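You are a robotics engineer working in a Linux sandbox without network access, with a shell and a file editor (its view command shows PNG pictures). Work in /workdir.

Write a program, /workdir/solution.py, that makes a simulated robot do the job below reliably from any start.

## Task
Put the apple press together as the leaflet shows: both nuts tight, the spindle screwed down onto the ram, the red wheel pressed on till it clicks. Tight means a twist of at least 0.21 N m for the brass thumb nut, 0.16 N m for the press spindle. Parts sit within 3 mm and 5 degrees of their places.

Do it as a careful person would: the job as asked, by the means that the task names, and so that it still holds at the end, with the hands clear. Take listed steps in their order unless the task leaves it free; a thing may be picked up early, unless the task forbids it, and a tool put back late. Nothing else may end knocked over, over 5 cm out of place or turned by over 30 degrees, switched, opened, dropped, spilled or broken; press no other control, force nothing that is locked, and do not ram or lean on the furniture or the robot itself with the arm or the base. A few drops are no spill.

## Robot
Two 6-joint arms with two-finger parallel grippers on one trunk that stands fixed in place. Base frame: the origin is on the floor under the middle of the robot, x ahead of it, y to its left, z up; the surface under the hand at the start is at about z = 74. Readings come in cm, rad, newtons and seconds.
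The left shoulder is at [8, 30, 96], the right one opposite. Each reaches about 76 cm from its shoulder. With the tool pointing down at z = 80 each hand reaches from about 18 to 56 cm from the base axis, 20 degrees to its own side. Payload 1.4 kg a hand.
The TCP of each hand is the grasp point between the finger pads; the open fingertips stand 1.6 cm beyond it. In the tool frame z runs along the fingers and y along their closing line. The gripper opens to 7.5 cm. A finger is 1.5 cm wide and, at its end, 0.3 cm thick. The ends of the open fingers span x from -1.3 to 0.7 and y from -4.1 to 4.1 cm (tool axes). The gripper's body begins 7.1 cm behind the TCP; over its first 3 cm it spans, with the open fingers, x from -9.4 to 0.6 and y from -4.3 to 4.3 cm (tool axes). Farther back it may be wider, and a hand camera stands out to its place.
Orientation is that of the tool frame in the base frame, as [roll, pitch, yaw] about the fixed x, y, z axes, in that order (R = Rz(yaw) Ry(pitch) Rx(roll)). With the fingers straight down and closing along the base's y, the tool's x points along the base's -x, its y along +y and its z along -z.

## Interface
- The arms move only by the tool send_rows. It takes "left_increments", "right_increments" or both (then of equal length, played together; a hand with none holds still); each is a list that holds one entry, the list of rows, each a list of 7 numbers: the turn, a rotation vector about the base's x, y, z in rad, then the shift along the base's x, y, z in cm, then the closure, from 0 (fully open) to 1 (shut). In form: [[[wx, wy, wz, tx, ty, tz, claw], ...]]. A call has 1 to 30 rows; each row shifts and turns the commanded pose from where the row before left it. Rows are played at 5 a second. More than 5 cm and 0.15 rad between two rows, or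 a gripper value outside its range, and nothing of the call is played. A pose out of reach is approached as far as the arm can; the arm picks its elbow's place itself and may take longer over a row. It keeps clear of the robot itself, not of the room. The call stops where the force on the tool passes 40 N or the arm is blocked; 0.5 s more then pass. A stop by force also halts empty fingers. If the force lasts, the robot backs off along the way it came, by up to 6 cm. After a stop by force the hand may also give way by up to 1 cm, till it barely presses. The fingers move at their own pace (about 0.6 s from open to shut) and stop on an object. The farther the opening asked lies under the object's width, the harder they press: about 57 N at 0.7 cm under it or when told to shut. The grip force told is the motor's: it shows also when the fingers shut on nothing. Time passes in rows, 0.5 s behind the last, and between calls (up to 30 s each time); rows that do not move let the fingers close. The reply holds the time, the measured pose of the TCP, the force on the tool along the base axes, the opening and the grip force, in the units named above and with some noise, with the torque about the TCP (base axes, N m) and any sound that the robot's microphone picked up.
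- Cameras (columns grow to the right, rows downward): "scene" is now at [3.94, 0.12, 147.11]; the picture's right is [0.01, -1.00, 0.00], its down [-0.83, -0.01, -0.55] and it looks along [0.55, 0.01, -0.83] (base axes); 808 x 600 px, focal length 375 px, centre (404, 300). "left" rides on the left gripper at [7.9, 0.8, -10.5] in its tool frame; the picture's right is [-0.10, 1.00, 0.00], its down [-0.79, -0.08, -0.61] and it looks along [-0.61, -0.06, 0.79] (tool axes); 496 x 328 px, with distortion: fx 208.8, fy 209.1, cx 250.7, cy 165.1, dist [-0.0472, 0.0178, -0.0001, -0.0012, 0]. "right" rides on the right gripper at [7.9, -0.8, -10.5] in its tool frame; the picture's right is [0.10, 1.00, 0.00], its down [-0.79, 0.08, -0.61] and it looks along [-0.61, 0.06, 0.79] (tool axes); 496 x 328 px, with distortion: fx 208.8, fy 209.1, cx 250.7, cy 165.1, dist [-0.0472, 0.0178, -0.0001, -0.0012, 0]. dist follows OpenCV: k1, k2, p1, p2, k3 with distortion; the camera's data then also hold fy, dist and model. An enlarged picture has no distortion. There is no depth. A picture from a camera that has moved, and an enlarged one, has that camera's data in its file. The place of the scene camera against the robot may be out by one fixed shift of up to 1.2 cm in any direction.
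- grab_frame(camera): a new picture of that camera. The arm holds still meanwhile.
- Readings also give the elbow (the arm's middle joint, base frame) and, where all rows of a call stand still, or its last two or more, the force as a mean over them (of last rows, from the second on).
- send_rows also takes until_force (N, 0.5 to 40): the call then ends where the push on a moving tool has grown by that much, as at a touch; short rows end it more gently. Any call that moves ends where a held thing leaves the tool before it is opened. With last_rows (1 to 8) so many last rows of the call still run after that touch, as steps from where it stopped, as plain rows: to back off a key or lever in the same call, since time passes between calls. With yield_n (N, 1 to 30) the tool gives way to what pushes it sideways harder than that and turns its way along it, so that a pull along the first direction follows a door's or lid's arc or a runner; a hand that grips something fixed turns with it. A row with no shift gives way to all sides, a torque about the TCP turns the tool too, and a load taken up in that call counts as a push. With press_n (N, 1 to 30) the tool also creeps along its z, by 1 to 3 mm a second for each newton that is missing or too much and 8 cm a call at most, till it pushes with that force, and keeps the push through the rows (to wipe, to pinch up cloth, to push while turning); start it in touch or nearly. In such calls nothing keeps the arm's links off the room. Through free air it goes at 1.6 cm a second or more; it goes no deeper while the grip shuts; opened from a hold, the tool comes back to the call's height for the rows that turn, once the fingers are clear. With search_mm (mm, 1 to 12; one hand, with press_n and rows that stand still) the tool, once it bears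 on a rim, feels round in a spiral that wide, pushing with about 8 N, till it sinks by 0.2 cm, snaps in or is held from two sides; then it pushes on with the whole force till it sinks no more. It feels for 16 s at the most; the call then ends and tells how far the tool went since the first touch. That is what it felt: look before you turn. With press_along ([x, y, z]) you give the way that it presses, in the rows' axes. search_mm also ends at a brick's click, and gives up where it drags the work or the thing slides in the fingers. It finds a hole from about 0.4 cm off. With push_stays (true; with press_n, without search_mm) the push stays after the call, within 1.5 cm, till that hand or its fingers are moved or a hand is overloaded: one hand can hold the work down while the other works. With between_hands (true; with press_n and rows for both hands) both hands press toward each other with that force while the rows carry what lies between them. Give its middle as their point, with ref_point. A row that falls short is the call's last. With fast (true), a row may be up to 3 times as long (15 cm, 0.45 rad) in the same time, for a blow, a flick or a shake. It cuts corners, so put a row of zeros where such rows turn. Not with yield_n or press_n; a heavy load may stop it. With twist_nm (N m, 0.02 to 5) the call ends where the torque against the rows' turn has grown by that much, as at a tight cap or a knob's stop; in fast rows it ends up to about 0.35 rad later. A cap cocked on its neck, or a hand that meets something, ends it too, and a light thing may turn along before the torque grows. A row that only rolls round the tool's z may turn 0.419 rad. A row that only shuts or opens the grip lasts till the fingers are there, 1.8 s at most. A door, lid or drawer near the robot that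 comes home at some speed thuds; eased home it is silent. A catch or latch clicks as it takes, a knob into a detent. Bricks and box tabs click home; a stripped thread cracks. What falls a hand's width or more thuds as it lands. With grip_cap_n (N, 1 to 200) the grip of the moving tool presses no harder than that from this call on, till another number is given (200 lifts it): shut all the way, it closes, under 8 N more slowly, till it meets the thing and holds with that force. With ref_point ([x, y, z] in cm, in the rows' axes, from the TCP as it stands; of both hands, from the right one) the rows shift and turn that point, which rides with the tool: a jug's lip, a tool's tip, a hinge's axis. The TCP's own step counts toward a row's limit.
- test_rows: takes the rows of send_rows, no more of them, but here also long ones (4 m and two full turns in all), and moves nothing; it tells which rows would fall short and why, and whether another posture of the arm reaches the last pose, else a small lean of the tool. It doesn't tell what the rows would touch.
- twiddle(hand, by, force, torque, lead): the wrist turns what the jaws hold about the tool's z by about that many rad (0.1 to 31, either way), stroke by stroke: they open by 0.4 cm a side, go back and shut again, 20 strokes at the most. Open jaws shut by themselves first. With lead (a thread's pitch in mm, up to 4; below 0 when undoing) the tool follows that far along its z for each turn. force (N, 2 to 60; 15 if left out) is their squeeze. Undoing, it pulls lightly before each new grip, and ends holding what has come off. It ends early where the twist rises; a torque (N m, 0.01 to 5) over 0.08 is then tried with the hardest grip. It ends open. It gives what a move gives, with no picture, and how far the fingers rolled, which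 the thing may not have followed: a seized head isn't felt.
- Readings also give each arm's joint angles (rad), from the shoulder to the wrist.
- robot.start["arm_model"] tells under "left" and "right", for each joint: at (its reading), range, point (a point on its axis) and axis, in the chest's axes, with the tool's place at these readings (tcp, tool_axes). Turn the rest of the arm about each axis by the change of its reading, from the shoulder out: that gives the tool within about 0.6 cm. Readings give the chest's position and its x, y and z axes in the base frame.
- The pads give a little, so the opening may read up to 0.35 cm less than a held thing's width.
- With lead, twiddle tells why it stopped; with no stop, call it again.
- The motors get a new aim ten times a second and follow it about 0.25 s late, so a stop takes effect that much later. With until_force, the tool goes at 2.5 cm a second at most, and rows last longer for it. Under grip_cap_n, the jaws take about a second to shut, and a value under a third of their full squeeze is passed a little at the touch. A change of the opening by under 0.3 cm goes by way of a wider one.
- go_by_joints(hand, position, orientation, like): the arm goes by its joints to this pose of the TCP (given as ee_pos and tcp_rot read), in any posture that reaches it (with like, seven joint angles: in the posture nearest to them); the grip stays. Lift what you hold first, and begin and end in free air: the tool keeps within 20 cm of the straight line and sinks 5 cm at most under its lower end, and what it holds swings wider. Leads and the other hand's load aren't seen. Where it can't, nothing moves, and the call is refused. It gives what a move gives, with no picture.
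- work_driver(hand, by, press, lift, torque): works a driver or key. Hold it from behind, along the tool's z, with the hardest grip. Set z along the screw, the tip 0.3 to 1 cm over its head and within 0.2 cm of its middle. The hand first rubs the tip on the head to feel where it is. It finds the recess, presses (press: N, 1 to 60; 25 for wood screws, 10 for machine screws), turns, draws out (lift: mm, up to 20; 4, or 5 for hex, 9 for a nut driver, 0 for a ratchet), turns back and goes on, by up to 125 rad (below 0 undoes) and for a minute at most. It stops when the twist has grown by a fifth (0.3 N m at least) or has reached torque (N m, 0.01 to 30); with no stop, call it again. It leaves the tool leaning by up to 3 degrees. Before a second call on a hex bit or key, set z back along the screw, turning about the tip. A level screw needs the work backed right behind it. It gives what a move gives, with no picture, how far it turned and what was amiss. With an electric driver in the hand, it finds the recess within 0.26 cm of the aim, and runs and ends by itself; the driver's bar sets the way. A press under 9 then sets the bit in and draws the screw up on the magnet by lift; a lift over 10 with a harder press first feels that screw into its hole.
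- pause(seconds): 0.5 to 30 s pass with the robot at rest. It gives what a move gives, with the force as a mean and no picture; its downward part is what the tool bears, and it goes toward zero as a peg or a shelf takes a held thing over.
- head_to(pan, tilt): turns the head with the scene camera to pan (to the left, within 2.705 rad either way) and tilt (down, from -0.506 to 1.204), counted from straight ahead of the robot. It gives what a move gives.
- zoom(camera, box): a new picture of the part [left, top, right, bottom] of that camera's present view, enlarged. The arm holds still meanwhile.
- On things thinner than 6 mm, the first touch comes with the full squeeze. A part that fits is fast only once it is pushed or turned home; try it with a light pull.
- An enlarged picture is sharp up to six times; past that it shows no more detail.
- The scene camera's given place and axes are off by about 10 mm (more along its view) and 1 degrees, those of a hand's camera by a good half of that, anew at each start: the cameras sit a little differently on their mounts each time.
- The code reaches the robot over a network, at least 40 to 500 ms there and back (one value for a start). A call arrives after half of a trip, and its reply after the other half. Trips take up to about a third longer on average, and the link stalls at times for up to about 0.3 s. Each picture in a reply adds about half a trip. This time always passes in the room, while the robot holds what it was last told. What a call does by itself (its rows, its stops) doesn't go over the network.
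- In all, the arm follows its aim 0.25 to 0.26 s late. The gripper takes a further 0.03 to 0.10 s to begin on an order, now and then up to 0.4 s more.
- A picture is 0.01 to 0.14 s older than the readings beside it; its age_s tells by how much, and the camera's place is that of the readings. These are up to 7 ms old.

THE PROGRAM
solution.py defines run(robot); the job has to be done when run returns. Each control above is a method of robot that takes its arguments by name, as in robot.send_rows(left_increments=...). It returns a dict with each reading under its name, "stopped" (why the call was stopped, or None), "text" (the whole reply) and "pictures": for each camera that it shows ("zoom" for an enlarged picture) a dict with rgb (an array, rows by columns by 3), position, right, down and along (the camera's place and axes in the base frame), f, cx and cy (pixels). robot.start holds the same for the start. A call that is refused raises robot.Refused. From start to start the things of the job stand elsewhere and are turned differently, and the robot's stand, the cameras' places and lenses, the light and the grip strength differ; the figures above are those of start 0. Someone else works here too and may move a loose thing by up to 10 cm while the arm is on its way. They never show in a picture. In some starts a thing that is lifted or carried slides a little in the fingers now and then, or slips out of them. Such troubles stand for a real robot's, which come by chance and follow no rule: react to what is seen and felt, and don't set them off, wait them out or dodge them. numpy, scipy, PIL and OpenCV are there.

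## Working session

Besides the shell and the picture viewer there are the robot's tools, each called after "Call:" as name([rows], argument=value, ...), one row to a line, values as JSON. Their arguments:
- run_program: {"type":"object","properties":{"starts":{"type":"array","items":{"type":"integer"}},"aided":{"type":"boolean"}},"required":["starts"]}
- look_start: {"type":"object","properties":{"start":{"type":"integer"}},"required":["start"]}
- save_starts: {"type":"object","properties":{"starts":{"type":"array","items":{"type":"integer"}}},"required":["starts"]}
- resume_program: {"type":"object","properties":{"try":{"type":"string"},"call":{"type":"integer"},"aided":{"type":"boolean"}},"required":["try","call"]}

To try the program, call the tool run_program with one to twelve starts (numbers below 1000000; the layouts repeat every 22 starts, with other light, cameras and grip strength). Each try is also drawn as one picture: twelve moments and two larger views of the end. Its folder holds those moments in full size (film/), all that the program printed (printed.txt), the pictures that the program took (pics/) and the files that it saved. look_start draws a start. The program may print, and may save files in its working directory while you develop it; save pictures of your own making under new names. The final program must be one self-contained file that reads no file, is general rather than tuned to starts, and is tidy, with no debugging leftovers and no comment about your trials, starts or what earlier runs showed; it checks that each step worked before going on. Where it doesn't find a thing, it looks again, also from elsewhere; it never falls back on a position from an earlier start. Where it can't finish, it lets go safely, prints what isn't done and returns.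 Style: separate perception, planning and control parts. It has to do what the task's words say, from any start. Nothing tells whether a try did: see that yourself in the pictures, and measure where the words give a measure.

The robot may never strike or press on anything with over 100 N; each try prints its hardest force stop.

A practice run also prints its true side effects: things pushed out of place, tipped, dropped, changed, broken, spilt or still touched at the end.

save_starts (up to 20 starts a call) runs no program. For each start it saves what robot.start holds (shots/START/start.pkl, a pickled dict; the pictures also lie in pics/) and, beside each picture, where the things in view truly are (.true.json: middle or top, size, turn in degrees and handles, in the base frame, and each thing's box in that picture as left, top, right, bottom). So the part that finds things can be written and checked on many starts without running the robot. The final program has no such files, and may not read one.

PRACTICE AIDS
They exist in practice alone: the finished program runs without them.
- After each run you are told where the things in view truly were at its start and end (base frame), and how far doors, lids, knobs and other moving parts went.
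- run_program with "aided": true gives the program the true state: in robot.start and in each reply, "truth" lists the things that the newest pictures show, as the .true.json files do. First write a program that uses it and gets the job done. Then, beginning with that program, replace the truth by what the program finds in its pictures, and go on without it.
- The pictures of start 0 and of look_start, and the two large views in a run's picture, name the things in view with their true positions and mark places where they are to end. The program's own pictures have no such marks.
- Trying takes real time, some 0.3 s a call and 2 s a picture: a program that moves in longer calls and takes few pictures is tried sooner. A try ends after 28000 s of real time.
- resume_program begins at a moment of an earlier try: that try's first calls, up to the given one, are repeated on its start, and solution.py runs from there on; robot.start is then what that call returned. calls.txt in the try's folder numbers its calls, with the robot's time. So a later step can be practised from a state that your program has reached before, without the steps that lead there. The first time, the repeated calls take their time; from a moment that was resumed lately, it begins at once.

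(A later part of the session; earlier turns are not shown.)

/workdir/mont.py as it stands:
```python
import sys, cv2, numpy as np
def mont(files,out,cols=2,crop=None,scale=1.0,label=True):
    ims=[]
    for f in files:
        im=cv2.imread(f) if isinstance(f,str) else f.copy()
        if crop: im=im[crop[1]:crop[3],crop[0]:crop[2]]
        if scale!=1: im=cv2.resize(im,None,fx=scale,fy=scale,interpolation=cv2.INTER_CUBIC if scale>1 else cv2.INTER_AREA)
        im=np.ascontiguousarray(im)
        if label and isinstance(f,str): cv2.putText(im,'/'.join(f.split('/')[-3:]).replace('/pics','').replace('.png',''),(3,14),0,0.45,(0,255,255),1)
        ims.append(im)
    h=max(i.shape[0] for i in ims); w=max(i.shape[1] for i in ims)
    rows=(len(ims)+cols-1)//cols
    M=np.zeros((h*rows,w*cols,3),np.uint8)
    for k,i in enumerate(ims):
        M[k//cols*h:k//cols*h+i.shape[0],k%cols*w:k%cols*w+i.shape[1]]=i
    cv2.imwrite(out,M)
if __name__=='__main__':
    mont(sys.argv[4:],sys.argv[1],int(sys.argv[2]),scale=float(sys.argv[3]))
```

```bash
cd /workdir; d=$(ls -d runs/* | tail -1); cat $d/printed.txt | cut -c1-420; ls $d/pics | wc -l
```

```text
up real 0.65 t 1.7 [39.89, 29.99, 98.05] [-3.135, -0.004, 3.134] [-6.1, -0.2, -2.8] [-0.02, -0.08, 0.06] 7.49 [-0.002, 0.438, 0.0, 1.286, 1.419, 1.564, -0.009] None []
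time_s: 1.7
left_ee_pos: [39.89, 29.99, 98.05]
left_tcp_rot: [-3.135, -0.004, 3.134]
left_ft_force: [-6.1, -0.2, -2.8]
left_wrist_torque: [-0.02, -0.08, 0.06]
left_width: 7.49
left_gripper_force: 0.0
left_joint angles: [-0.002, 0.438, 0.0, 1.286, 1.419, 1.564, -0.009]
left_elbow: [19.2, 29.99, 119.89]
right_ee_pos: [39.81, -30.01, 88.52]
right_tcp_rot: [-3.133, 0.009, -3.131]
right_ft_force: [-0.2, 0.3, 0.3]
right_wrist_torque: [-0.02, 0.0, 0.03]
right_width: 7.49
right_gripper_force: 0.0
right_joint angles: [0.003, 0.463, 0.0, 1.63, 1.038, 1.58, -0.007]
right_elbow: [19.8, -29.9, 119.61]
left joints allow a turn about the tool's z of: [2.094, -2.094]
chest position: [-0.02, -0.01, 96.0]
chest axes: [[1.0, 0.0, 0.0], [0.0, 1.0, 0.0], [0.0, 0.0, 1.0]]
head pan, tilt: [0.014, 0.986]
dict_keys(['stopped', 'text', 'time_s', 'left_ee_pos', 'left_tcp_rot', 'left_ft_force', 'left_wrist_torque', 'left_width', 'left_gripper_force', 'left_joint angles', 'left_elbow', 'right_ee_pos', 'right_tcp_rot', 'right_ft_force', 'right_wrist_torque', 'right_width', 'right_gripper_force', 'right_joint angles', 'right_elbow', "left joints allow a turn about the tool's z of", 'chest position', 'chest axes', 'head pan,
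still real 0.41 t 2.9 [39.9, 29.94, 98.08] [-3.135, -0.002, 3.134] [-1.4, 0.6, -3.0] [-0.01, -0.03, 0.01] 7.49 [0.0, 0.438, 0.0, 1.286, 1.419, 1.564, -0.007] None []
still real 0.43 t 4.0 [39.9, 29.94, 98.09] [-3.135, -0.002, 3.134] [-2.3, 0.6, -3.3] [-0.02, -0.05, 0.01] 7.49 [0.0, 0.438, 0.0, 1.286, 1.419, 1.564, -0.007] None []
still real 0.42 t 5.2 [39.91, 29.94, 98.1] [-3.135, 0.0, 3.135] [-1.7, -1.0, -1.7] [-0.01, -0.08, 0.01] 7.49 [0.0, 0.438, 0.0, 1.285, 1.419, 1.564, -0.007] None []
x+1mm real 0.66 t 6.2 [39.9, 29.92, 98.1] [-3.135, 0.0, 3.135] [-1.7, 1.3, -2.2] [-0.02, -0.06, -0.01] 7.49 [0.0, 0.438, 0.0, 1.285, 1.419, 1.564, -0.007] None []
x+1mm real 0.36 t 7.2 [40.05, 29.92, 98.28] [-3.135, 0.005, 3.135] [-2.3, 1.1, -3.5] [0.04, -0.07, -0.01] 7.49 [0.0, 0.438, 0.0, 1.278, 1.421, 1.564, -0.007] None []
x+1mm real 0.38 t 8.2 [40.16, 29.9, 98.43] [-3.135, 0.01, 3.133] [-7.9, -0.3, -4.6] [-0.01, -0.1, -0.02] 7.49 [0.0, 0.438, 0.0, 1.269, 1.422, 1.564, -0.007] None []
x+1mm real 0.36 t 9.2 [40.3, 29.92, 98.69] [-3.135, 0.019, 3.134] [-4.7, -0.4, -3.0] [0.0, -0.05, -0.01] 7.49 [0.0, 0.438, 0.0, 1.258, 1.428, 1.564, -0.007] None []
x+1mm real 0.42 t 10.1 [40.32, 29.92, 98.69] [-3.135, 0.019, 3.134] [-5.2, 0.2, -3.2] [-0.02, -0.04, -0.01] 7.49 [0.0, 0.438, 0.0, 1.257, 1.426, 1.564, -0.007] None []
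x+1mm real 0.36 t 11.1 [40.47, 29.91, 98.72] [-3.135, 0.019, 3.134] [-5.7, 0.7, -2.1] [0.03, -0.05, -0.01] 7.49 [0.0, 0.443, 0.0, 1.25, 1.429, 1.564, -0.007] None []
x+1mm real 0.60 t 12.1 [40.59, 29.9, 98.72] [-3.135, 0.019, 3.134] [-5.5, 0.2, -2.7] [-0.01, -0.05, 0.02] 7.49 [0.0, 0.45, 0.0, 1.239, 1.433, 1.564, -0.007] None []
x+1mm real 0.37 t 13.1 [40.61, 29.9, 98.74] [-3.135, 0.019, 3.134] [-6.0, -0.7, -2.2] [0.0, -0.06, 0.0] 7.49 [0.0, 0.45, 0.0, 1.237, 1.435, 1.564, -0.007] None []
x-1mm real 0.36 t 14.1 [40.62, 29.9, 98.75] [-3.135, 0.021, 3.134] [-6.0, -0.4, -3.0] [-0.02, -0.06, 0.02] 7.49 [0.0, 0.45, 0.0, 1.237, 1.433, 1.564, -0.007] None []
x-1mm real 0.36 t 15.1 [40.66, 29.9, 98.78] [-3.135, 0.021, 3.133] [-0.6, -0.5, 0.0] [-0.01, -0.03, 0.0] 7.49 [0.0, 0.45, 0.0, 1.236, 1.433, 1.564, -0.007] None []
x-1mm real 0.36 t 16.0 [40.65, 29.9, 98.77] [-3.135, 0.021, 3.133] [2.2, -0.6, 1.5] [0.0, 0.0, 0.02] 7.49 [0.0, 0.45, 0.0, 1.237, 1.433, 1.564, -0.007] None []
x-1mm real 0.37 t 17.0 [40.56, 29.9, 98.66] [-3.135, 0.018, 3.133] [5.9, 0.1, 3.5] [-0.02, 0.08, -0.01] 7.49 [0.0, 0.45, 0.0, 1.241, 1.433, 1.564, -0.007] None []
x-1mm real 0.65 t 18.0 [40.52, 29.9, 98.64] [-3.135, 0.016, 3.133] [3.5, -0.6, 1.2] [-0.02, 0.04, 0.01] 7.49 [0.0, 0.45, 0.0, 1.241, 1.433, 1.564, -0.007] None []
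x-1mm real 0.36 t 19.0 [40.34, 29.89, 98.49] [-3.135, 0.007, 3.133] [5.5, 1.2, 2.8] [0.03, 0.04, -0.02] 7.49 [0.0, 0.45, 0.0, 1.25, 1.433, 1.564, -0.007] None []
x-1mm real 0.36 t 20.0 [40.19, 29.93, 98.34] [-3.135, 0.0, 3.135] [5.8, -0.4, 1.2] [0.01, 0.04, 0.04] 7.49 [0.0, 0.45, 0.0, 1.257, 1.433, 1.564, -0.007] None []
x-1mm real 0.35 t 20.9 [40.04, 29.91, 98.31] [-3.135, -0.002, 3.133] [6.5, -0.5, 2.6] [0.01, 0.06, 0.0] 7.49 [0.0, 0.447, 0.0, 1.264, 1.433, 1.564, -0.007] None []
x-1mm real 0.36 t 21.9 [39.89, 29.91, 98.27] [-3.135, -0.004, 3.133] [6.6, 0.1, 2.0] [0.01, 0.07, 0.0] 7.49 [0.0, 0.442, 0.0, 1.276, 1.429, 1.564, -0.007] None []
x-1mm real 0.34 t 22.9 [39.88, 29.91, 98.26] [-3.135, -0.004, 3.133] [7.1, -0.3, 2.0] [-0.01, 0.08, 0.01] 7.49 [0.0, 0.442, 0.0, 1.276, 1.429, 1.564, -0.007] None []
y+2mm real 0.59 t 23.9 [39.81, 30.01, 98.25] [-3.135, -0.003, 3.137] [6.3, 0.5, 1.3] [-0.01, 0.05, 0.02] 7.49 [-0.002, 0.438, 0.0, 1.281, 1.426, 1.564, -0.009] None []
y+2mm real 0.36 t 24.9 [39.81, 30.08, 98.24] [-3.134, -0.003, 3.135] [4.5, -1.2, 1.3] [0.01, 0.01, 0.05] 7.49 [-0.003, 0.436, 0.0, 1.281, 1.428, 1.564, -0.01] None []
y+2mm real 0.37 t 25.9 [39.79, 30.27, 98.23] [-3.135, -0.003, 3.138] [4.2, -0.6, 0.6] [0.03, -0.01, 0.06] 7.49 [-0.01, 0.436, 0.0, 1.281, 1.428, 1.564, -0.014] None []
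y+2mm real 0.36 t 26.8 [39.79, 30.47, 98.22] [-3.135, -0.003, 3.138] [4.0, 0.2, 1.1] [-0.02, 0.03, 0.04] 7.49 [-0.016, 0.436, 0.0, 1.281, 1.428, 1.564, -0.019] None []
y+2mm real 0.36 t 27.8 [39.79, 30.69, 98.24] [-3.135, -0.003, 3.136] [4.0, -0.6, 0.7] [0.01, 0.01, 0.08] 7.49 [-0.021, 0.436, 0.0, 1.281, 1.428, 1.564, -0.026] None []
y+2mm real 0.38 t 28.8 [39.76, 30.91, 98.23] [-3.135, -0.003, 3.136] [3.4, -0.9, 0.3] [0.03, 0.04, 0.08] 7.49 [-0.026, 0.436, 0.0, 1.281, 1.428, 1.564, -0.031] None []
y-2mm real 0.60 t 29.8 [39.8, 30.85, 98.24] [-3.135, -0.003, 3.136] [4.5, -0.6, 0.6] [-0.01, -0.03, 0.0] 7.49 [-0.024, 0.436, 0.0, 1.281, 1.428, 1.564, -0.03] None []
y-2mm real 0.38 t 30.8 [39.75, 30.71, 98.25] [-3.135, -0.003, 3.133] [3.4, 0.3, -0.3] [0.03, 0.03, -0.06] 7.49 [-0.021, 0.436, 0.0, 1.281, 1.428, 1.564, -0.03] None []
y-2mm real 0.36 t 31.7 [39.75, 30.67, 98.25] [-3.135, -0.003, 3.133] [4.2, 1.2, 0.8] [-0.02, 0.01, -0.05] 7.49 [-0.019, 0.436, 0.0, 1.283, 1.428, 1.564, -0.028] None []
y-2mm real 0.36 t 32.7 [39.78, 30.49, 98.28] [-3.135, -0.003, 3.131] [4.5, 0.6, 1.1] [-0.04, 0.06, -0.07] 7.49 [-0.014, 0.436, 0.0, 1.283, 1.428, 1.564, -0.024] None []
y-2mm real 0.35 t 33.7 [39.84, 30.29, 98.24] [-3.135, -0.002, 3.131] [4.9, 1.5, 2.5] [0.0, 0.05, -0.05] 7.49 [-0.009, 0.436, 0.0, 1.283, 1.426, 1.564, -0.019] None []
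y-2mm real 0.35 t 34.7 [39.83, 30.1, 98.26] [-3.135, 0.0, 3.131] [0.1, 0.9, 1.3] [-0.01, 0.07, -0.02] 7.49 [-0.005, 0.435, 0.0, 1.283, 1.424, 1.564, -0.016] None []
y-2mm real 0.61 t 35.7 [39.79, 29.92, 98.28] [-3.135, -0.002, 3.131] [4.1, 0.2, -0.3] [-0.01, 0.0, -0.09] 7.49 [0.0, 0.435, 0.0, 1.283, 1.426, 1.564, -0.009] None []
y-2mm real 0.38 t 36.6 [39.84, 29.69, 98.28] [-3.135, -0.002, 3.131] [3.6, 0.0, 0.8] [0.0, 0.03, -0.09] 7.49 [0.005, 0.435, 0.0, 1.283, 1.426, 1.564, -0.005] None []
z-2mm real 0.38 t 37.6 [39.85, 29.69, 98.14] [-3.135, 0.0, 3.131] [5.4, 1.4, 2.0] [0.02, 0.05, -0.05] 7.49 [0.007, 0.435, 0.0, 1.288, 1.419, 1.564, -0.005] None []
z-2mm real 0.37 t 38.6 [39.76, 29.69, 97.96] [-3.134, -0.003, 3.131] [4.6, 0.2, 1.8] [-0.02, 0.03, -0.04] 7.49 [0.007, 0.433, 0.0, 1.299, 1.414, 1.564, -0.005] None []
z-2mm real 0.39 t 39.6 [39.81, 29.68, 97.71] [-3.134, -0.002, 3.131] [5.3, 1.1, 1.9] [0.0, 0.04, -0.06] 7.49 [0.007, 0.433, 0.0, 1.307, 1.403, 1.564, -0.005] None []
z-2mm real 0.37 t 40.6 [39.85, 29.69, 97.57] [-3.134, -0.002, 3.131] [5.0, 0.5, 1.6] [0.02, 0.01, -0.07] 7.49 [0.007, 0.433, 0.0, 1.312, 1.396, 1.564, -0.005] None []
z-2mm real 0.64 t 41.6 [39.78, 29.7, 97.31] [-3.134, -0.002, 3.131] [7.6, 0.7, 3.0] [-0.06, 0.01, -0.03] 7.49 [0.005, 0.431, 0.0, 1.326, 1.386, 1.564, -0.005] None []
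z-2mm real 0.36 t 42.5 [39.79, 29.65, 97.11] [-3.134, -0.002, 3.131] [5.5, 1.2, 1.9] [0.0, 0.02, -0.06] 7.49 [0.007, 0.431, 0.0, 1.335, 1.379, 1.564, -0.003] None []
z-2mm real 0.36 t 43.5 [39.82, 29.65, 96.91] [-3.134, -0.002, 3.131] [5.6, 1.7, 2.6] [0.0, 0.04, -0.07] 7.49 [0.007, 0.431, 0.0, 1.342, 1.37, 1.564, -0.003] None []
z-2mm real 0.35 t 44.5 [39.81, 29.65, 96.74] [-3.134, -0.002, 3.131] [5.1, -0.1, 1.9] [0.01, 0.04, -0.05] 7.49 [0.007, 0.431, 0.0, 1.347, 1.363, 1.564, -0.003] None []
long real 2.11 t 51.3 [39.79, 29.63, 96.75] [-3.134, -0.002, 3.129] [5.1, 0.6, 1.5] [0.0, 0.06, -0.04] 7.49 [0.009, 0.431, 0.0, 1.349, 1.363, 1.564, -0.003] None []
0.6870183944702148 dict_keys(['stopped', 'text', 'taken', 'pictures']) taken
0.4554147720336914 dict_keys(['stopped', 'text', '1.94 times; it has an f, cx and cy of its own', 'pictures']) 1.94 times; it has an f, cx and cy of its own (324, 496, 3) {'position': array([ 31.89,  30.57, 107.23]), 'right': array([ 0.1097,  0.9939, -0.0085]), 'down': array([ 0.7874, -0.0817,  0.611 ]), 'along': array([ 0.6067, -0.0736, -0.7915]), 'f': 405.0, 'cx': 252.7, 'cy': 164.3, 'age_s': 0.022}
0.4240701198577881 dict_keys(['stopped', 'text', '0.97 times; it has an f, cx and cy of its own', 'pictures']) 0.97 times; it has an f, cx and cy of its own (324, 496, 3) {'position': array([ 31.89,  30.57, 107.23]), 'right': array([ 0.1097,  0.9939, -0.0085]), 'down': array([ 0.7874, -0.0817,  0.611 ]), 'along': array([ 0.6066, -0.0736, -0.7916]), 'f': 201.9, 'cx': 249.4, 'cy': 163.0, 'age_s': 0.03}
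0.7323737144470215
0.2264571189880371 {'stopped': None, 'text': 'left hand would fall short: row 1 (row 1: joint 4 at its end (1 is at the shoulder); short by 13.5 cm and 0.0 rad; no clear posture reaches the last pose from here; it does with the tool turned by [0.0, -0.524, 0.0] rad about the base axes)', 'left hand would fall short': 'row 1 (row 1: joint 4 at its end (1 is at the shoulder); short by 13.5 cm and 0.0 rad; no clear post
14
```

```bash
mkdir -p /workdir/src /workdir/dev; cd /workdir; cat > src/10_geometry.py <<'EOF'
import itertools

import cv2
import numpy as np
from scipy.optimize import least_squares
from scipy.spatial.transform import Rotation

# =============================================================================
# Geometry. Lengths are in cm, angles in rad, poses are 4 x 4 matrices.
# =============================================================================

X, Y, Z = np.eye(3)
DEG = np.pi / 180


def unit(v):
    v = np.asarray(v, float)
    return v / np.maximum(np.linalg.norm(v, axis=-1, keepdims=True), 1e-12)


def rot(vector):
    """Rotation matrix of a rotation vector."""
    return Rotation.from_rotvec(np.array(vector, float)).as_matrix()


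def rotvec(matrix):
    return Rotation.from_matrix(np.array(matrix)).as_rotvec()


def pose(position=(0, 0, 0), rotation=None):
    result = np.eye(4)
    result[:3, 3] = position
    if rotation is not None:
        result[:3, :3] = rotation
    return result


def upright(x, y, z, yaw=0.0):
    return pose((x, y, z), rot(Z * yaw))


def inv(p):
    return pose(-p[:3, :3].T @ p[:3, 3], p[:3, :3].T)


def apply(p, points):
    return np.asarray(points, float) @ p[:3, :3].T + p[:3, 3]


def shifted(p, offset):
    return pose(offset) @ p


def turned(p, vector, about):
    """The pose turned by a rotation vector about a point."""
    r = rot(vector)
    return pose(np.asarray(about) - r @ about, r) @ p


def step_between(a, b):
    """Turn and shift, in base axes, that lead from pose a to pose b."""
    return np.concatenate([rotvec(b[:3, :3] @ a[:3, :3].T), b[:3, 3] - a[:3, 3]])


def stepped(p, step):
    return pose(p[:3, 3] + step[3:], rot(step[:3]) @ p[:3, :3])


def yaw_of(p):
    return np.arctan2(p[1, 0], p[0, 0])


def tilt_of(p):
    return np.arccos(np.clip(p[2, 2], -1, 1))


def wrap(angle, period=2 * np.pi):
    return (angle + period / 2) % period - period / 2
EOF
cat > src/30_kinematics.py <<'EOF'


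# =============================================================================
# Arm kinematics
# =============================================================================

class Chain:
    """Closed-form kinematics of one arm.

    The six angles are: azimuth, shoulder, elbow, wrist pitch, wrist yaw and
    roll, each counted the same way for both arms.
    """

    SHOULDER_OUT, UPPER, FORE, FORE_BEND = 2.0, 26.4, 25.224, 0.2402
    WRIST, HAND, CRANK = 7.4, 16.63, 4.4

    def __init__(self, model, chest):
        self.origin = np.array([*model["point"][0][:2], model["point"][1][2]]) + chest
        azimuth_sign = np.sign(model["axis"][0][2])
        ranges = np.array(model["range"])[[0, 1, 3, 4, 5, 6]]
        ranges[0] = np.sort(ranges[0] * azimuth_sign)
        ranges[4] -= np.pi / 2
        self.low, self.high = ranges.T

    def frames(self, q):
        """Origins of the six joints and rotations of the links behind them."""
        q = np.asarray(q, float)

        def about(axis, angle):
            return rot(np.multiply.outer(angle, axis))

        r1 = about(Z, q[..., 0])
        r2 = r1 @ about(Y, q[..., 1])
        r3 = r2 @ about(Y, q[..., 2])
        r4 = r3 @ about(Y, q[..., 3])
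        r5 = r4 @ about(-X, q[..., 4])
        r6 = r5 @ about(Z, q[..., 5])
        shoulder = self.origin + self.SHOULDER_OUT * r1[..., 0]
        elbow = shoulder + self.UPPER * r2[..., 2]
        wrist = elbow + r3 @ (self.FORE * np.array([-np.sin(self.FORE_BEND), 0, np.cos(self.FORE_BEND)]))
        flange = wrist + self.WRIST * r4[..., 2]
        origin = np.broadcast_to(self.origin, shoulder.shape)
        return (origin, shoulder, elbow, wrist, flange, flange), (r1, r2, r3, r4, r5, r6)

    def forward(self, q):
        points, rotations = self.frames(q)
        tool = np.zeros(np.shape(q)[:-1] + (4, 4))
        tool[..., :3, :3] = rotations[5]
        tool[..., :3, 3] = points[5] + rotations[5] @ np.array([self.CRANK, 0, self.HAND])
        tool[..., 3, 3] = 1
        return tool

    def inverse(self, tool):
        """Angles for tool poses, and how far they keep from their limits (below 0: out of reach)."""
        x, z = tool[..., :3, 0], tool[..., :3, 2]
        flange = tool[..., :3, 3] - self.CRANK * x - self.HAND * z - self.origin
        azimuth = np.arctan2(flange[..., 1], flange[..., 0])
        c, s = np.cos(azimuth), np.sin(azimuth)
        yaw = np.arcsin(np.clip(-s * z[..., 0] + c * z[..., 1], -1, 1))
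        pitch = np.arctan2(c * z[..., 0] + s * z[..., 1], z[..., 2]) % (2 * np.pi)
        out = np.hypot(flange[..., 0], flange[..., 1]) - self.SHOULDER_OUT - self.WRIST * np.sin(pitch)
        up = flange[..., 2] - self.WRIST * np.cos(pitch)
        cosine = (out ** 2 + up ** 2 - self.UPPER ** 2 - self.FORE ** 2) / (2 * self.UPPER * self.FORE)
        bend = np.arccos(np.clip(cosine, -1, 1))
        shoulder = np.arctan2(out, up) - np.arctan2(self.FORE * np.sin(bend), self.UPPER + self.FORE * np.cos(bend))
        elbow = bend + self.FORE_BEND
        x0 = np.stack([c * np.cos(pitch), s * np.cos(pitch), -np.sin(pitch)], -1)
        roll = np.arctan2(np.sum(np.cross(x0, x) * z, -1), np.sum(x0 * x, -1))
        q = np.stack([azimuth, shoulder, elbow, pitch - shoulder - elbow, yaw, roll], -1)
        margin = np.minimum(q - self.low, self.high - q).min(-1)
        stretch = np.where(cosine < 1, bend - 0.12, 0.88 - cosine)
        return q, np.minimum(margin, stretch)

    def jacobian(self, q):
        """Turn and shift of the tool for a unit turn of each joint."""
        points, r = self.frames(q)
        axes = np.array([Z, r[1][:, 1], r[2][:, 1], r[3][:, 1], -r[4][:, 0], r[5][:, 2]])
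        lever = self.forward(q)[:3, 3] - np.array(points)
        return np.hstack([axes, np.cross(axes, lever)]).T
EOF
cat > dev/lib0.py <<'EOF'
import pickle
exec(open('/workdir/src/10_geometry.py').read()); exec(open('/workdir/src/30_kinematics.py').read())
def rd(r,side):
    return pose(r[side+'_ee_pos'],Rotation.from_euler('xyz',r[side+'_tcp_rot']).as_matrix())
def tool(p,az,tilt,roll=0):
    return pose(p,rot(Z*az*DEG)@rot(Y*(np.pi-tilt*DEG))@rot(Z*roll*DEG))
class A:
    def __init__(s,robot,side,st):
        s.robot=robot;s.side=side;s.ch=Chain(st['arm_model'][side],np.array([0,0,96.]));s.cmd=rd(st,side);s.claw=0;s.r=st
    def rows(s,poses,**k):
        R=[]
        for p in poses:
            R.append([*step_between(s.cmd,p),s.claw]);s.cmd=p
        for i in range(0,len(R),30):
            s.r=s.robot.send_rows(**{s.side+'_increments':[[[float(v) for v in r] for r in R[i:i+30]]]},**k)
            if s.r['stopped']: print('STOP',s.r['stopped']); s.cmd=rd(s.r,s.side); break
        return s.r
    def goq(s,q):
        q0=s.ch.inverse(s.cmd)[0]; q=np.array(q)
        n=1
        while True:
            P=s.ch.forward(q0+np.linspace(0,1,n+1)[:,None]*(q-q0))
            st=np.array([step_between(a,b) for a,b in zip(P,P[1:])])
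            if np.linalg.norm(st[:,:3],axis=1).max()<.145 and np.linalg.norm(st[:,3:],axis=1).max()<4.5: break
            n+=1
        return s.rows(list(P[1:]))
    def go(s,T):
        q,m=s.ch.inverse(T); assert m>0,(q,m)
        return s.goq(q)
    def grip(s,c,**k):
        s.claw=c; return s.rows([s.cmd],**k)
    def pose(s): return rd(s.r,s.side)
EOF
python3 -c "
exec(open('dev/lib0.py').read())
np.set_printoptions(precision=4,suppress=True)
for i in (0,1,2,19):
  s=pickle.load(open(f'shots/{i}/start.pkl','rb'))
  for side in ('left','right'):
    ch=Chain(s['arm_model'][side],np.array([0,0,96.]))
    q,m=ch.inverse(rd(s,side)); print(q,m,s['arm_model'][side]['at'],np.abs(ch.forward(q)-rd(s,side)).max())
print(ch.low,ch.high)
"
```

```text
[ 0.0002  0.4641  1.625   1.0405 -0.0077  0.0068] 0.4954129522257187 [0.00017, 0.46426, 0.0, 1.6249, 1.04057, 1.56382, -0.00733] 7.105427357601002e-15
[ 0.0042  0.4618  1.6324  1.0384 -0.0085 -0.0064] 0.49749320287738685 [0.00367, 0.46286, 0.0, 1.63101, 1.03934, 1.57935, -0.00628] 1.4210854715202004e-14
[0.9536 0.4588 1.6518 1.0323 0.0114 0.9501] 0.5036254508845124 [-0.95347, 0.45972, 0.0, 1.65056, 1.03341, 1.58232, -0.94981] 1.4210854715202004e-14
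[-0.0056  0.4697  1.6287  1.0451 -0.0066 -0.0072] 0.49075648711998854 [-0.00576, 0.46827, 0.0, 1.63118, 1.04283, 1.57778, -0.00716] 7.105427357601002e-15
[-0.0061  0.4662  1.629   1.0414  0.0066  0.0065] 0.4944988119674565 [0.00681, 0.46513, 0.0, 1.63101, 1.03934, 1.57865, -0.00576] 3.552713678800501e-15
[-0.6218  0.4966  1.5801  1.0514 -0.007  -0.6162] 0.4845344244884757 [-0.62134, 0.49637, 0.0, 1.58022, 1.05139, 1.57795, -0.6161] 1.4210854715202004e-14
[ 0.0005  0.4618  1.6101  1.0957 -0.0074  0.0061] 0.4401697854317048 [-0.00035, 0.46147, 0.0, 1.61042, 1.09554, 1.56382, -0.00559] 3.552713678800501e-15
[ 0.005   0.4679  1.6305  1.0402 -0.0076 -0.0055] 0.49572466501947 [0.00524, 0.4681, 0.0, 1.63031, 1.03952, 1.57795, -0.00524] 7.105427357601002e-15
[-2.5831 -1.5359  0.0349 -1.5359 -1.5359 -2.0595] [3.0194 2.0595 3.0543 1.5359 1.5359 2.0595]
```

```bash
cd /workdir; cat > solution.py <<'EOF'
exec(open('/workdir/dev/lib0.py').read())
def run(robot):
    st=robot.start
    L=A(robot,'left',st);R=A(robot,'right',st)
    out=[]
    def keep(tag,r,cam):
        p=dict(r['pictures'][cam]);p['tag']=tag;p['L']=L.pose();p['R']=R.pose();p['Lc']=L.cmd;p['Rc']=R.cmd;p['Lw']=L.r['left_width'];p['Rw']=R.r['right_width'];out.append(p);return p
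    sc=st['pictures']['scene']
    def px(P,p=sc):
        d=np.array(P)-p['position'];return np.array([p['cx']+p['f']*(d@p['right'])/(d@p['along']),p['cy']+p['f']*(d@p['down'])/(d@p['along'])])
    def sz(tag,P,half):
        c=px(P);keep(tag,robot.zoom(camera='scene',box=[float(c[0]-half*1.346),float(c[1]-half),float(c[0]+half*1.346),float(c[1]+half)]),'zoom')
    def hand(tag,a,boxes=()):
        keep(tag,robot.grab_frame(camera=a.side),a.side)
        for b in boxes: keep(tag+'z',robot.zoom(camera=a.side,box=b),'zoom')
    quad=[[0,0,256,168],[240,0,496,168],[120,80,376,248]]
    for a,sg in ((L,1),(R,-1)):
        a.go(shifted(a.cmd,Z*8)); a.goq([sg*1.3,0.0,1.3,1.2,0,0])
    keep('scene',robot.grab_frame(camera='scene'),'scene')
    for tag,P,h in [('press',(56,0,82),55),('rack',(39.5,27,79),50),('bh',(58.7,24.9,75),40),('fh',(63.2,-29.2,75),40),('ram',(42,-22,77),45),('beam',(30.8,-25.8,75),55),('wheel',(50,-44,75),40),('spindle',(65,-6,78),40)]:
        sz(tag,P,h)
    # gripper in front of the scene camera
    L.goq([0.3,0.0,1.3,1.2,0,0])
    for i,(az,tl,ro) in enumerate([(-50,60,0),(-50,90,90),(-50,90,-90)]):
        L.go(tool((42,2,108),az,tl,ro)); sz('grip%d'%i,(37,8,110),100)
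        if i==1:
            L.grip(1); sz('grip%dc'%i,(37,8,110),100); hand('closed',L); L.grip(0.5); hand('half',L);L.grip(0)
    # other hand's view
    L.go(tool((42,4,108),-30,60,0)); 
    R.goq([-0.3,0.0,1.3,1.2,0,0]); R.go(tool((32,-14,112),60,50,0)); hand('Rsees',R,[[124,82,372,246]])
    sz('both',(37,0,110),130)
    R.goq([-0.3,0.0,1.3,1.2,0,0]); R.goq([-1.3,0.0,1.3,1.2,0,0])
    for i,(P,az,tl) in enumerate([((46,6,102),-30,20),((47,4,96),-30,45),((44,3,92),-25,60)]):
        L.go(tool(P,az,tl)); hand('Lpress%d'%i,L,quad)
    L.go(tool((44,3,104),-25,60)); L.goq([0.3,0.0,1.3,1.2,0,0])
    L.go(tool((52,27,92),0,20)); hand('Lhoop',L,quad[2:])
    L.goq([0.3,0.0,1.3,1.2,0,0]);L.goq([1.3,0.0,1.3,1.2,0,0])
    R.goq([-0.3,0.0,1.3,1.2,0,0])
    for i,(P,az,tl) in enumerate([((46,-7,102),30,20),((47,-5,96),30,45),((58,-20,90),55,45),((56,-30,86),0,35),((46,-42,82),-20,35),((37,-25,90),10,10),((34,-36,84),40,30)]):
        R.go(shifted(R.cmd,Z*max(0,97-R.cmd[2,3]))) if i in(2,5,6) else 0
        R.go(tool(P,az,tl)); hand('R%d'%i,R,quad)
    pickle.dump(out,open('photos.pkl','wb'))
EOF
python3 -c "
exec(open('dev/lib0.py').read())
np.set_printoptions(precision=2,suppress=True)
s=pickle.load(open('shots/0/start.pkl','rb'))
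L=Chain(s['arm_model']['left'],np.array([0,0,96.]));R=Chain(s['arm_model']['right'],np.array([0,0,96.]))
print(L.forward([1.3,0,1.3,1.2,0,0])[:3,3])
for a in [((42,2,108),-50,60,0),((42,2,108),-50,90,90),((42,2,108),-50,90,-90),((42,4,108),-30,60),((46,6,102),-30,20),((47,4,96),-30,45),((44,3,92),-25,60),((52,27,92),0,20)]: print(a,L.inverse(tool(*a)))
for a in [((32,-14,112),60,50),((46,-7,102),30,20),((47,-5,96),30,45),((58,-20,90),55,45),((56,-30,86),0,35),((46,-42,82),-20,35),((37,-25,90),10,10),((34,-36,84),40,30)]: print(a,R.inverse(tool(*a)))
"
```

```text
[ 15.32  63.59 112.85]
((42, 2, 108), -50, 60, 0) (array([-0.59,  0.01,  1.74,  0.36, -0.25,  0.15]), np.float64(1.172907301820115))
((42, 2, 108), -50, 90, 90) (array([-0.69, -0.06,  2.48, -0.85, -0.18,  1.57]), np.float64(0.4886936732051035))
((42, 2, 108), -50, 90, -90) (array([-0.41,  0.04,  2.37, -0.85, -0.46, -1.57]), np.float64(0.48869367320510326))
((42, 4, 108), -30, 60) (array([-0.66, -0.05,  1.8 ,  0.35,  0.12, -0.07]), np.float64(1.1893348809717792))
((46, 6, 102), -30, 20) (array([-0.54,  0.73,  0.66,  1.41,  0.01, -0.02]), np.float64(0.129764283011774))
((47, 4, 96), -30, 45) (array([-0.57,  0.31,  1.71,  0.34,  0.04, -0.04]), np.float64(1.1920999267859134))
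((44, 3, 92), -25, 60) (array([-0.68,  0.2 ,  2.19, -0.29,  0.21, -0.12]), np.float64(0.8597889953838971))
((52, 27, 92), 0, 20) (array([-0.07,  0.6 ,  1.28,  0.91,  0.02, -0.06]), np.float64(0.6224510286222364))
((32, -14, 112), 60, 50) (array([ 0.34, -0.3 ,  1.69,  1.02,  0.52, -0.5 ]), np.float64(0.5207258359047244))
((46, -7, 102), 30, 20) (array([ 0.52,  0.69,  0.73,  1.38,  0.  , -0.  ]), np.float64(0.159731390589408))
((47, -5, 96), 30, 45) (array([ 0.55,  0.29,  1.73,  0.34, -0.02,  0.02]), np.float64(1.1988535802488407))
((58, -20, 90), 55, 45) (array([ 0.06,  0.68,  1.35,  0.56,  0.59, -0.73]), np.float64(0.9499041595220459))
((56, -30, 86), 0, 35) (array([0.  , 0.59, 1.63, 0.32, 0.  , 0.  ]), np.float64(1.2152346105520149))
((46, -42, 82), -20, 35) (array([-0.28,  0.4 ,  2.11,  0.03, -0.04,  0.06]), np.float64(0.9464734949072651))
((37, -25, 90), 10, 10) (array([ 0.16,  0.21,  1.9 ,  0.86,  0.  , -0.01]), np.float64(0.6776774572190172))
((34, -36, 84), 40, 30) (array([-0.35,  0.06,  2.37,  0.43,  0.45, -0.98]), np.float64(0.6813456374671718))
```

Call:
run_program(starts=[0])

```text
start 0: the program ran to its end; ended at 102 s after 95 calls; force stops 0; side effects: none; picture: runs/004_start0/film.png
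truly, at the start (base frame, cm): oak stave middle [34.3, 33.3, 79.6], turned -90.0 degrees; oak stave middle [34.3, 29.1, 79.6], turned -90.0 degrees; oak stave middle [34.3, 24.9, 79.6], turned -90.0 degrees; oak stave middle [34.3, 20.7, 79.6], turned -90.0 degrees; oak stave middle [39.5, 33.3, 79.6], turned -90.0 degrees; oak stave middle [39.5, 29.1, 79.6], turned -90.0 degrees; oak stave middle [39.5, 24.9, 79.6], turned -90.0 degrees; oak stave middle [39.5, 20.7, 79.6], turned -90.0 degrees; oak stave middle [44.7, 33.3, 79.6], turned -90.0 degrees; oak stave middle [44.7, 29.1, 79.6], turned -90.0 degrees; oak stave middle [44.7, 24.9, 79.6], turned -90.0 degrees; oak stave middle [44.7, 20.7, 79.6], turned -90.0 degrees; black hoop middle [58.7, 24.9, 74.8], turned 89.0 degrees; flanged hoop middle [63.2, -29.2, 74.8], turned 173.0 degrees; pressing ram middle [40.4, -19.7, 78.9], turned 99.0 degrees; cross beam middle [30.8, -25.8, 75.6], turned -90.0 degrees
truly, at the end (base frame, cm): oak stave middle [34.3, 33.3, 79.6], turned -90.0 degrees; oak stave middle [34.3, 29.1, 79.6], turned -90.0 degrees; oak stave middle [34.3, 24.9, 79.6], turned -90.0 degrees; oak stave middle [34.3, 20.7, 79.6], turned -90.0 degrees; oak stave middle [39.5, 33.3, 79.6], turned -90.0 degrees; oak stave middle [39.5, 29.1, 79.6], turned -90.0 degrees; oak stave middle [39.5, 24.9, 79.6], turned -90.0 degrees; oak stave middle [39.5, 20.7, 79.6], turned -90.0 degrees; oak stave middle [44.7, 33.3, 79.6], turned -90.0 degrees; oak stave middle [44.7, 29.1, 79.6], turned -90.0 degrees; oak stave middle [44.7, 24.9, 79.6], turned -90.0 degrees; oak stave middle [44.7, 20.7, 79.6], turned -90.0 degrees; black hoop middle [58.7, 24.9, 74.8], turned 89.0 degrees; flanged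 hoop middle [63.2, -29.2, 74.8], turned 173.0 degrees; pressing ram middle [40.4, -19.7, 78.9], turned 99.0 degrees; cross beam middle [30.8, -25.8, 75.6], turned -90.0 degrees
STOP stopped in row 5 (right hand): the arm was blocked (hand on something outside); the commanded pose is now the measured one
STOP stopped in row 8 (right hand): the arm was blocked (hand on something outside); the commanded pose is now the measured one
```

```bash
cd /workdir; d=$(ls -d runs/* | tail -1); cat $d/printed.txt | cut -c1-420; cp $d/photos.pkl dev/photos0.pkl; python3 -c "
import pickle,cv2
from mont import *
P=pickle.load(open('dev/photos0.pkl','rb'))
print([(i,p['tag']) for i,p in enumerate(P)])
def m(idx,out,cols):
    ims=[]
    for i in idx:
        im=P[i]['rgb'][...,::-1].copy(); cv2.putText(im,str(i),(3,20),0,.7,(0,255,255),2); ims.append(im)
    mont(ims,out,cols)
m([9,10,11,14,7,17],'v/a.png',2)
m([12,13,15,16]+list(range(18,30)),'v/b.png',4)
m(list(range(32,60)),'v/c.png',4)
"
```

```text
STOP stopped in row 5 (right hand): the arm was blocked (hand on something outside); the commanded pose is now the measured one
STOP stopped in row 8 (right hand): the arm was blocked (hand on something outside); the commanded pose is now the measured one
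[(0, 'scene'), (1, 'press'), (2, 'rack'), (3, 'bh'), (4, 'fh'), (5, 'ram'), (6, 'beam'), (7, 'wheel'), (8, 'spindle'), (9, 'grip0'), (10, 'grip1'), (11, 'grip1c'), (12, 'closed'), (13, 'half'), (14, 'grip2'), (15, 'Rsees'), (16, 'Rseesz'), (17, 'both'), (18, 'Lpress0'), (19, 'Lpress0z'), (20, 'Lpress0z'), (21, 'Lpress0z'), (22, 'Lpress1'), (23, 'Lpress1z'), (24, 'Lpress1z'), (25, 'Lpress1z'), (26, 'Lpress2'), (27, 'Lpress2z'), (28, 'Lpress2z'), (29, 'Lpress2z'), (30, 'Lhoop'), (31, 'Lhoopz'), (32, 'R0'), (33, 'R0z'), (34, 'R0z'), (35, 'R0z'), (36, 'R1'), (37, 'R1z'), (38, 'R1z'), (39, 'R1z'), (40, 'R2'), (41, 'R2z'), (42, 'R2z'), (43, 'R2z'), (44, 'R3'), (45, 'R3z'), (46, 'R3z'), (47, 'R3z'), (48, 'R4'), (49, 'R4z'), (50, 'R4z'), (51, 'R4z'), (52, 'R5'), (53, 'R5z'), (54, 'R5z'), (55, 'R5z'), (56, 'R6'), (57, 'R6z'), (58, 'R6z'), (59, 'R6z')]
```

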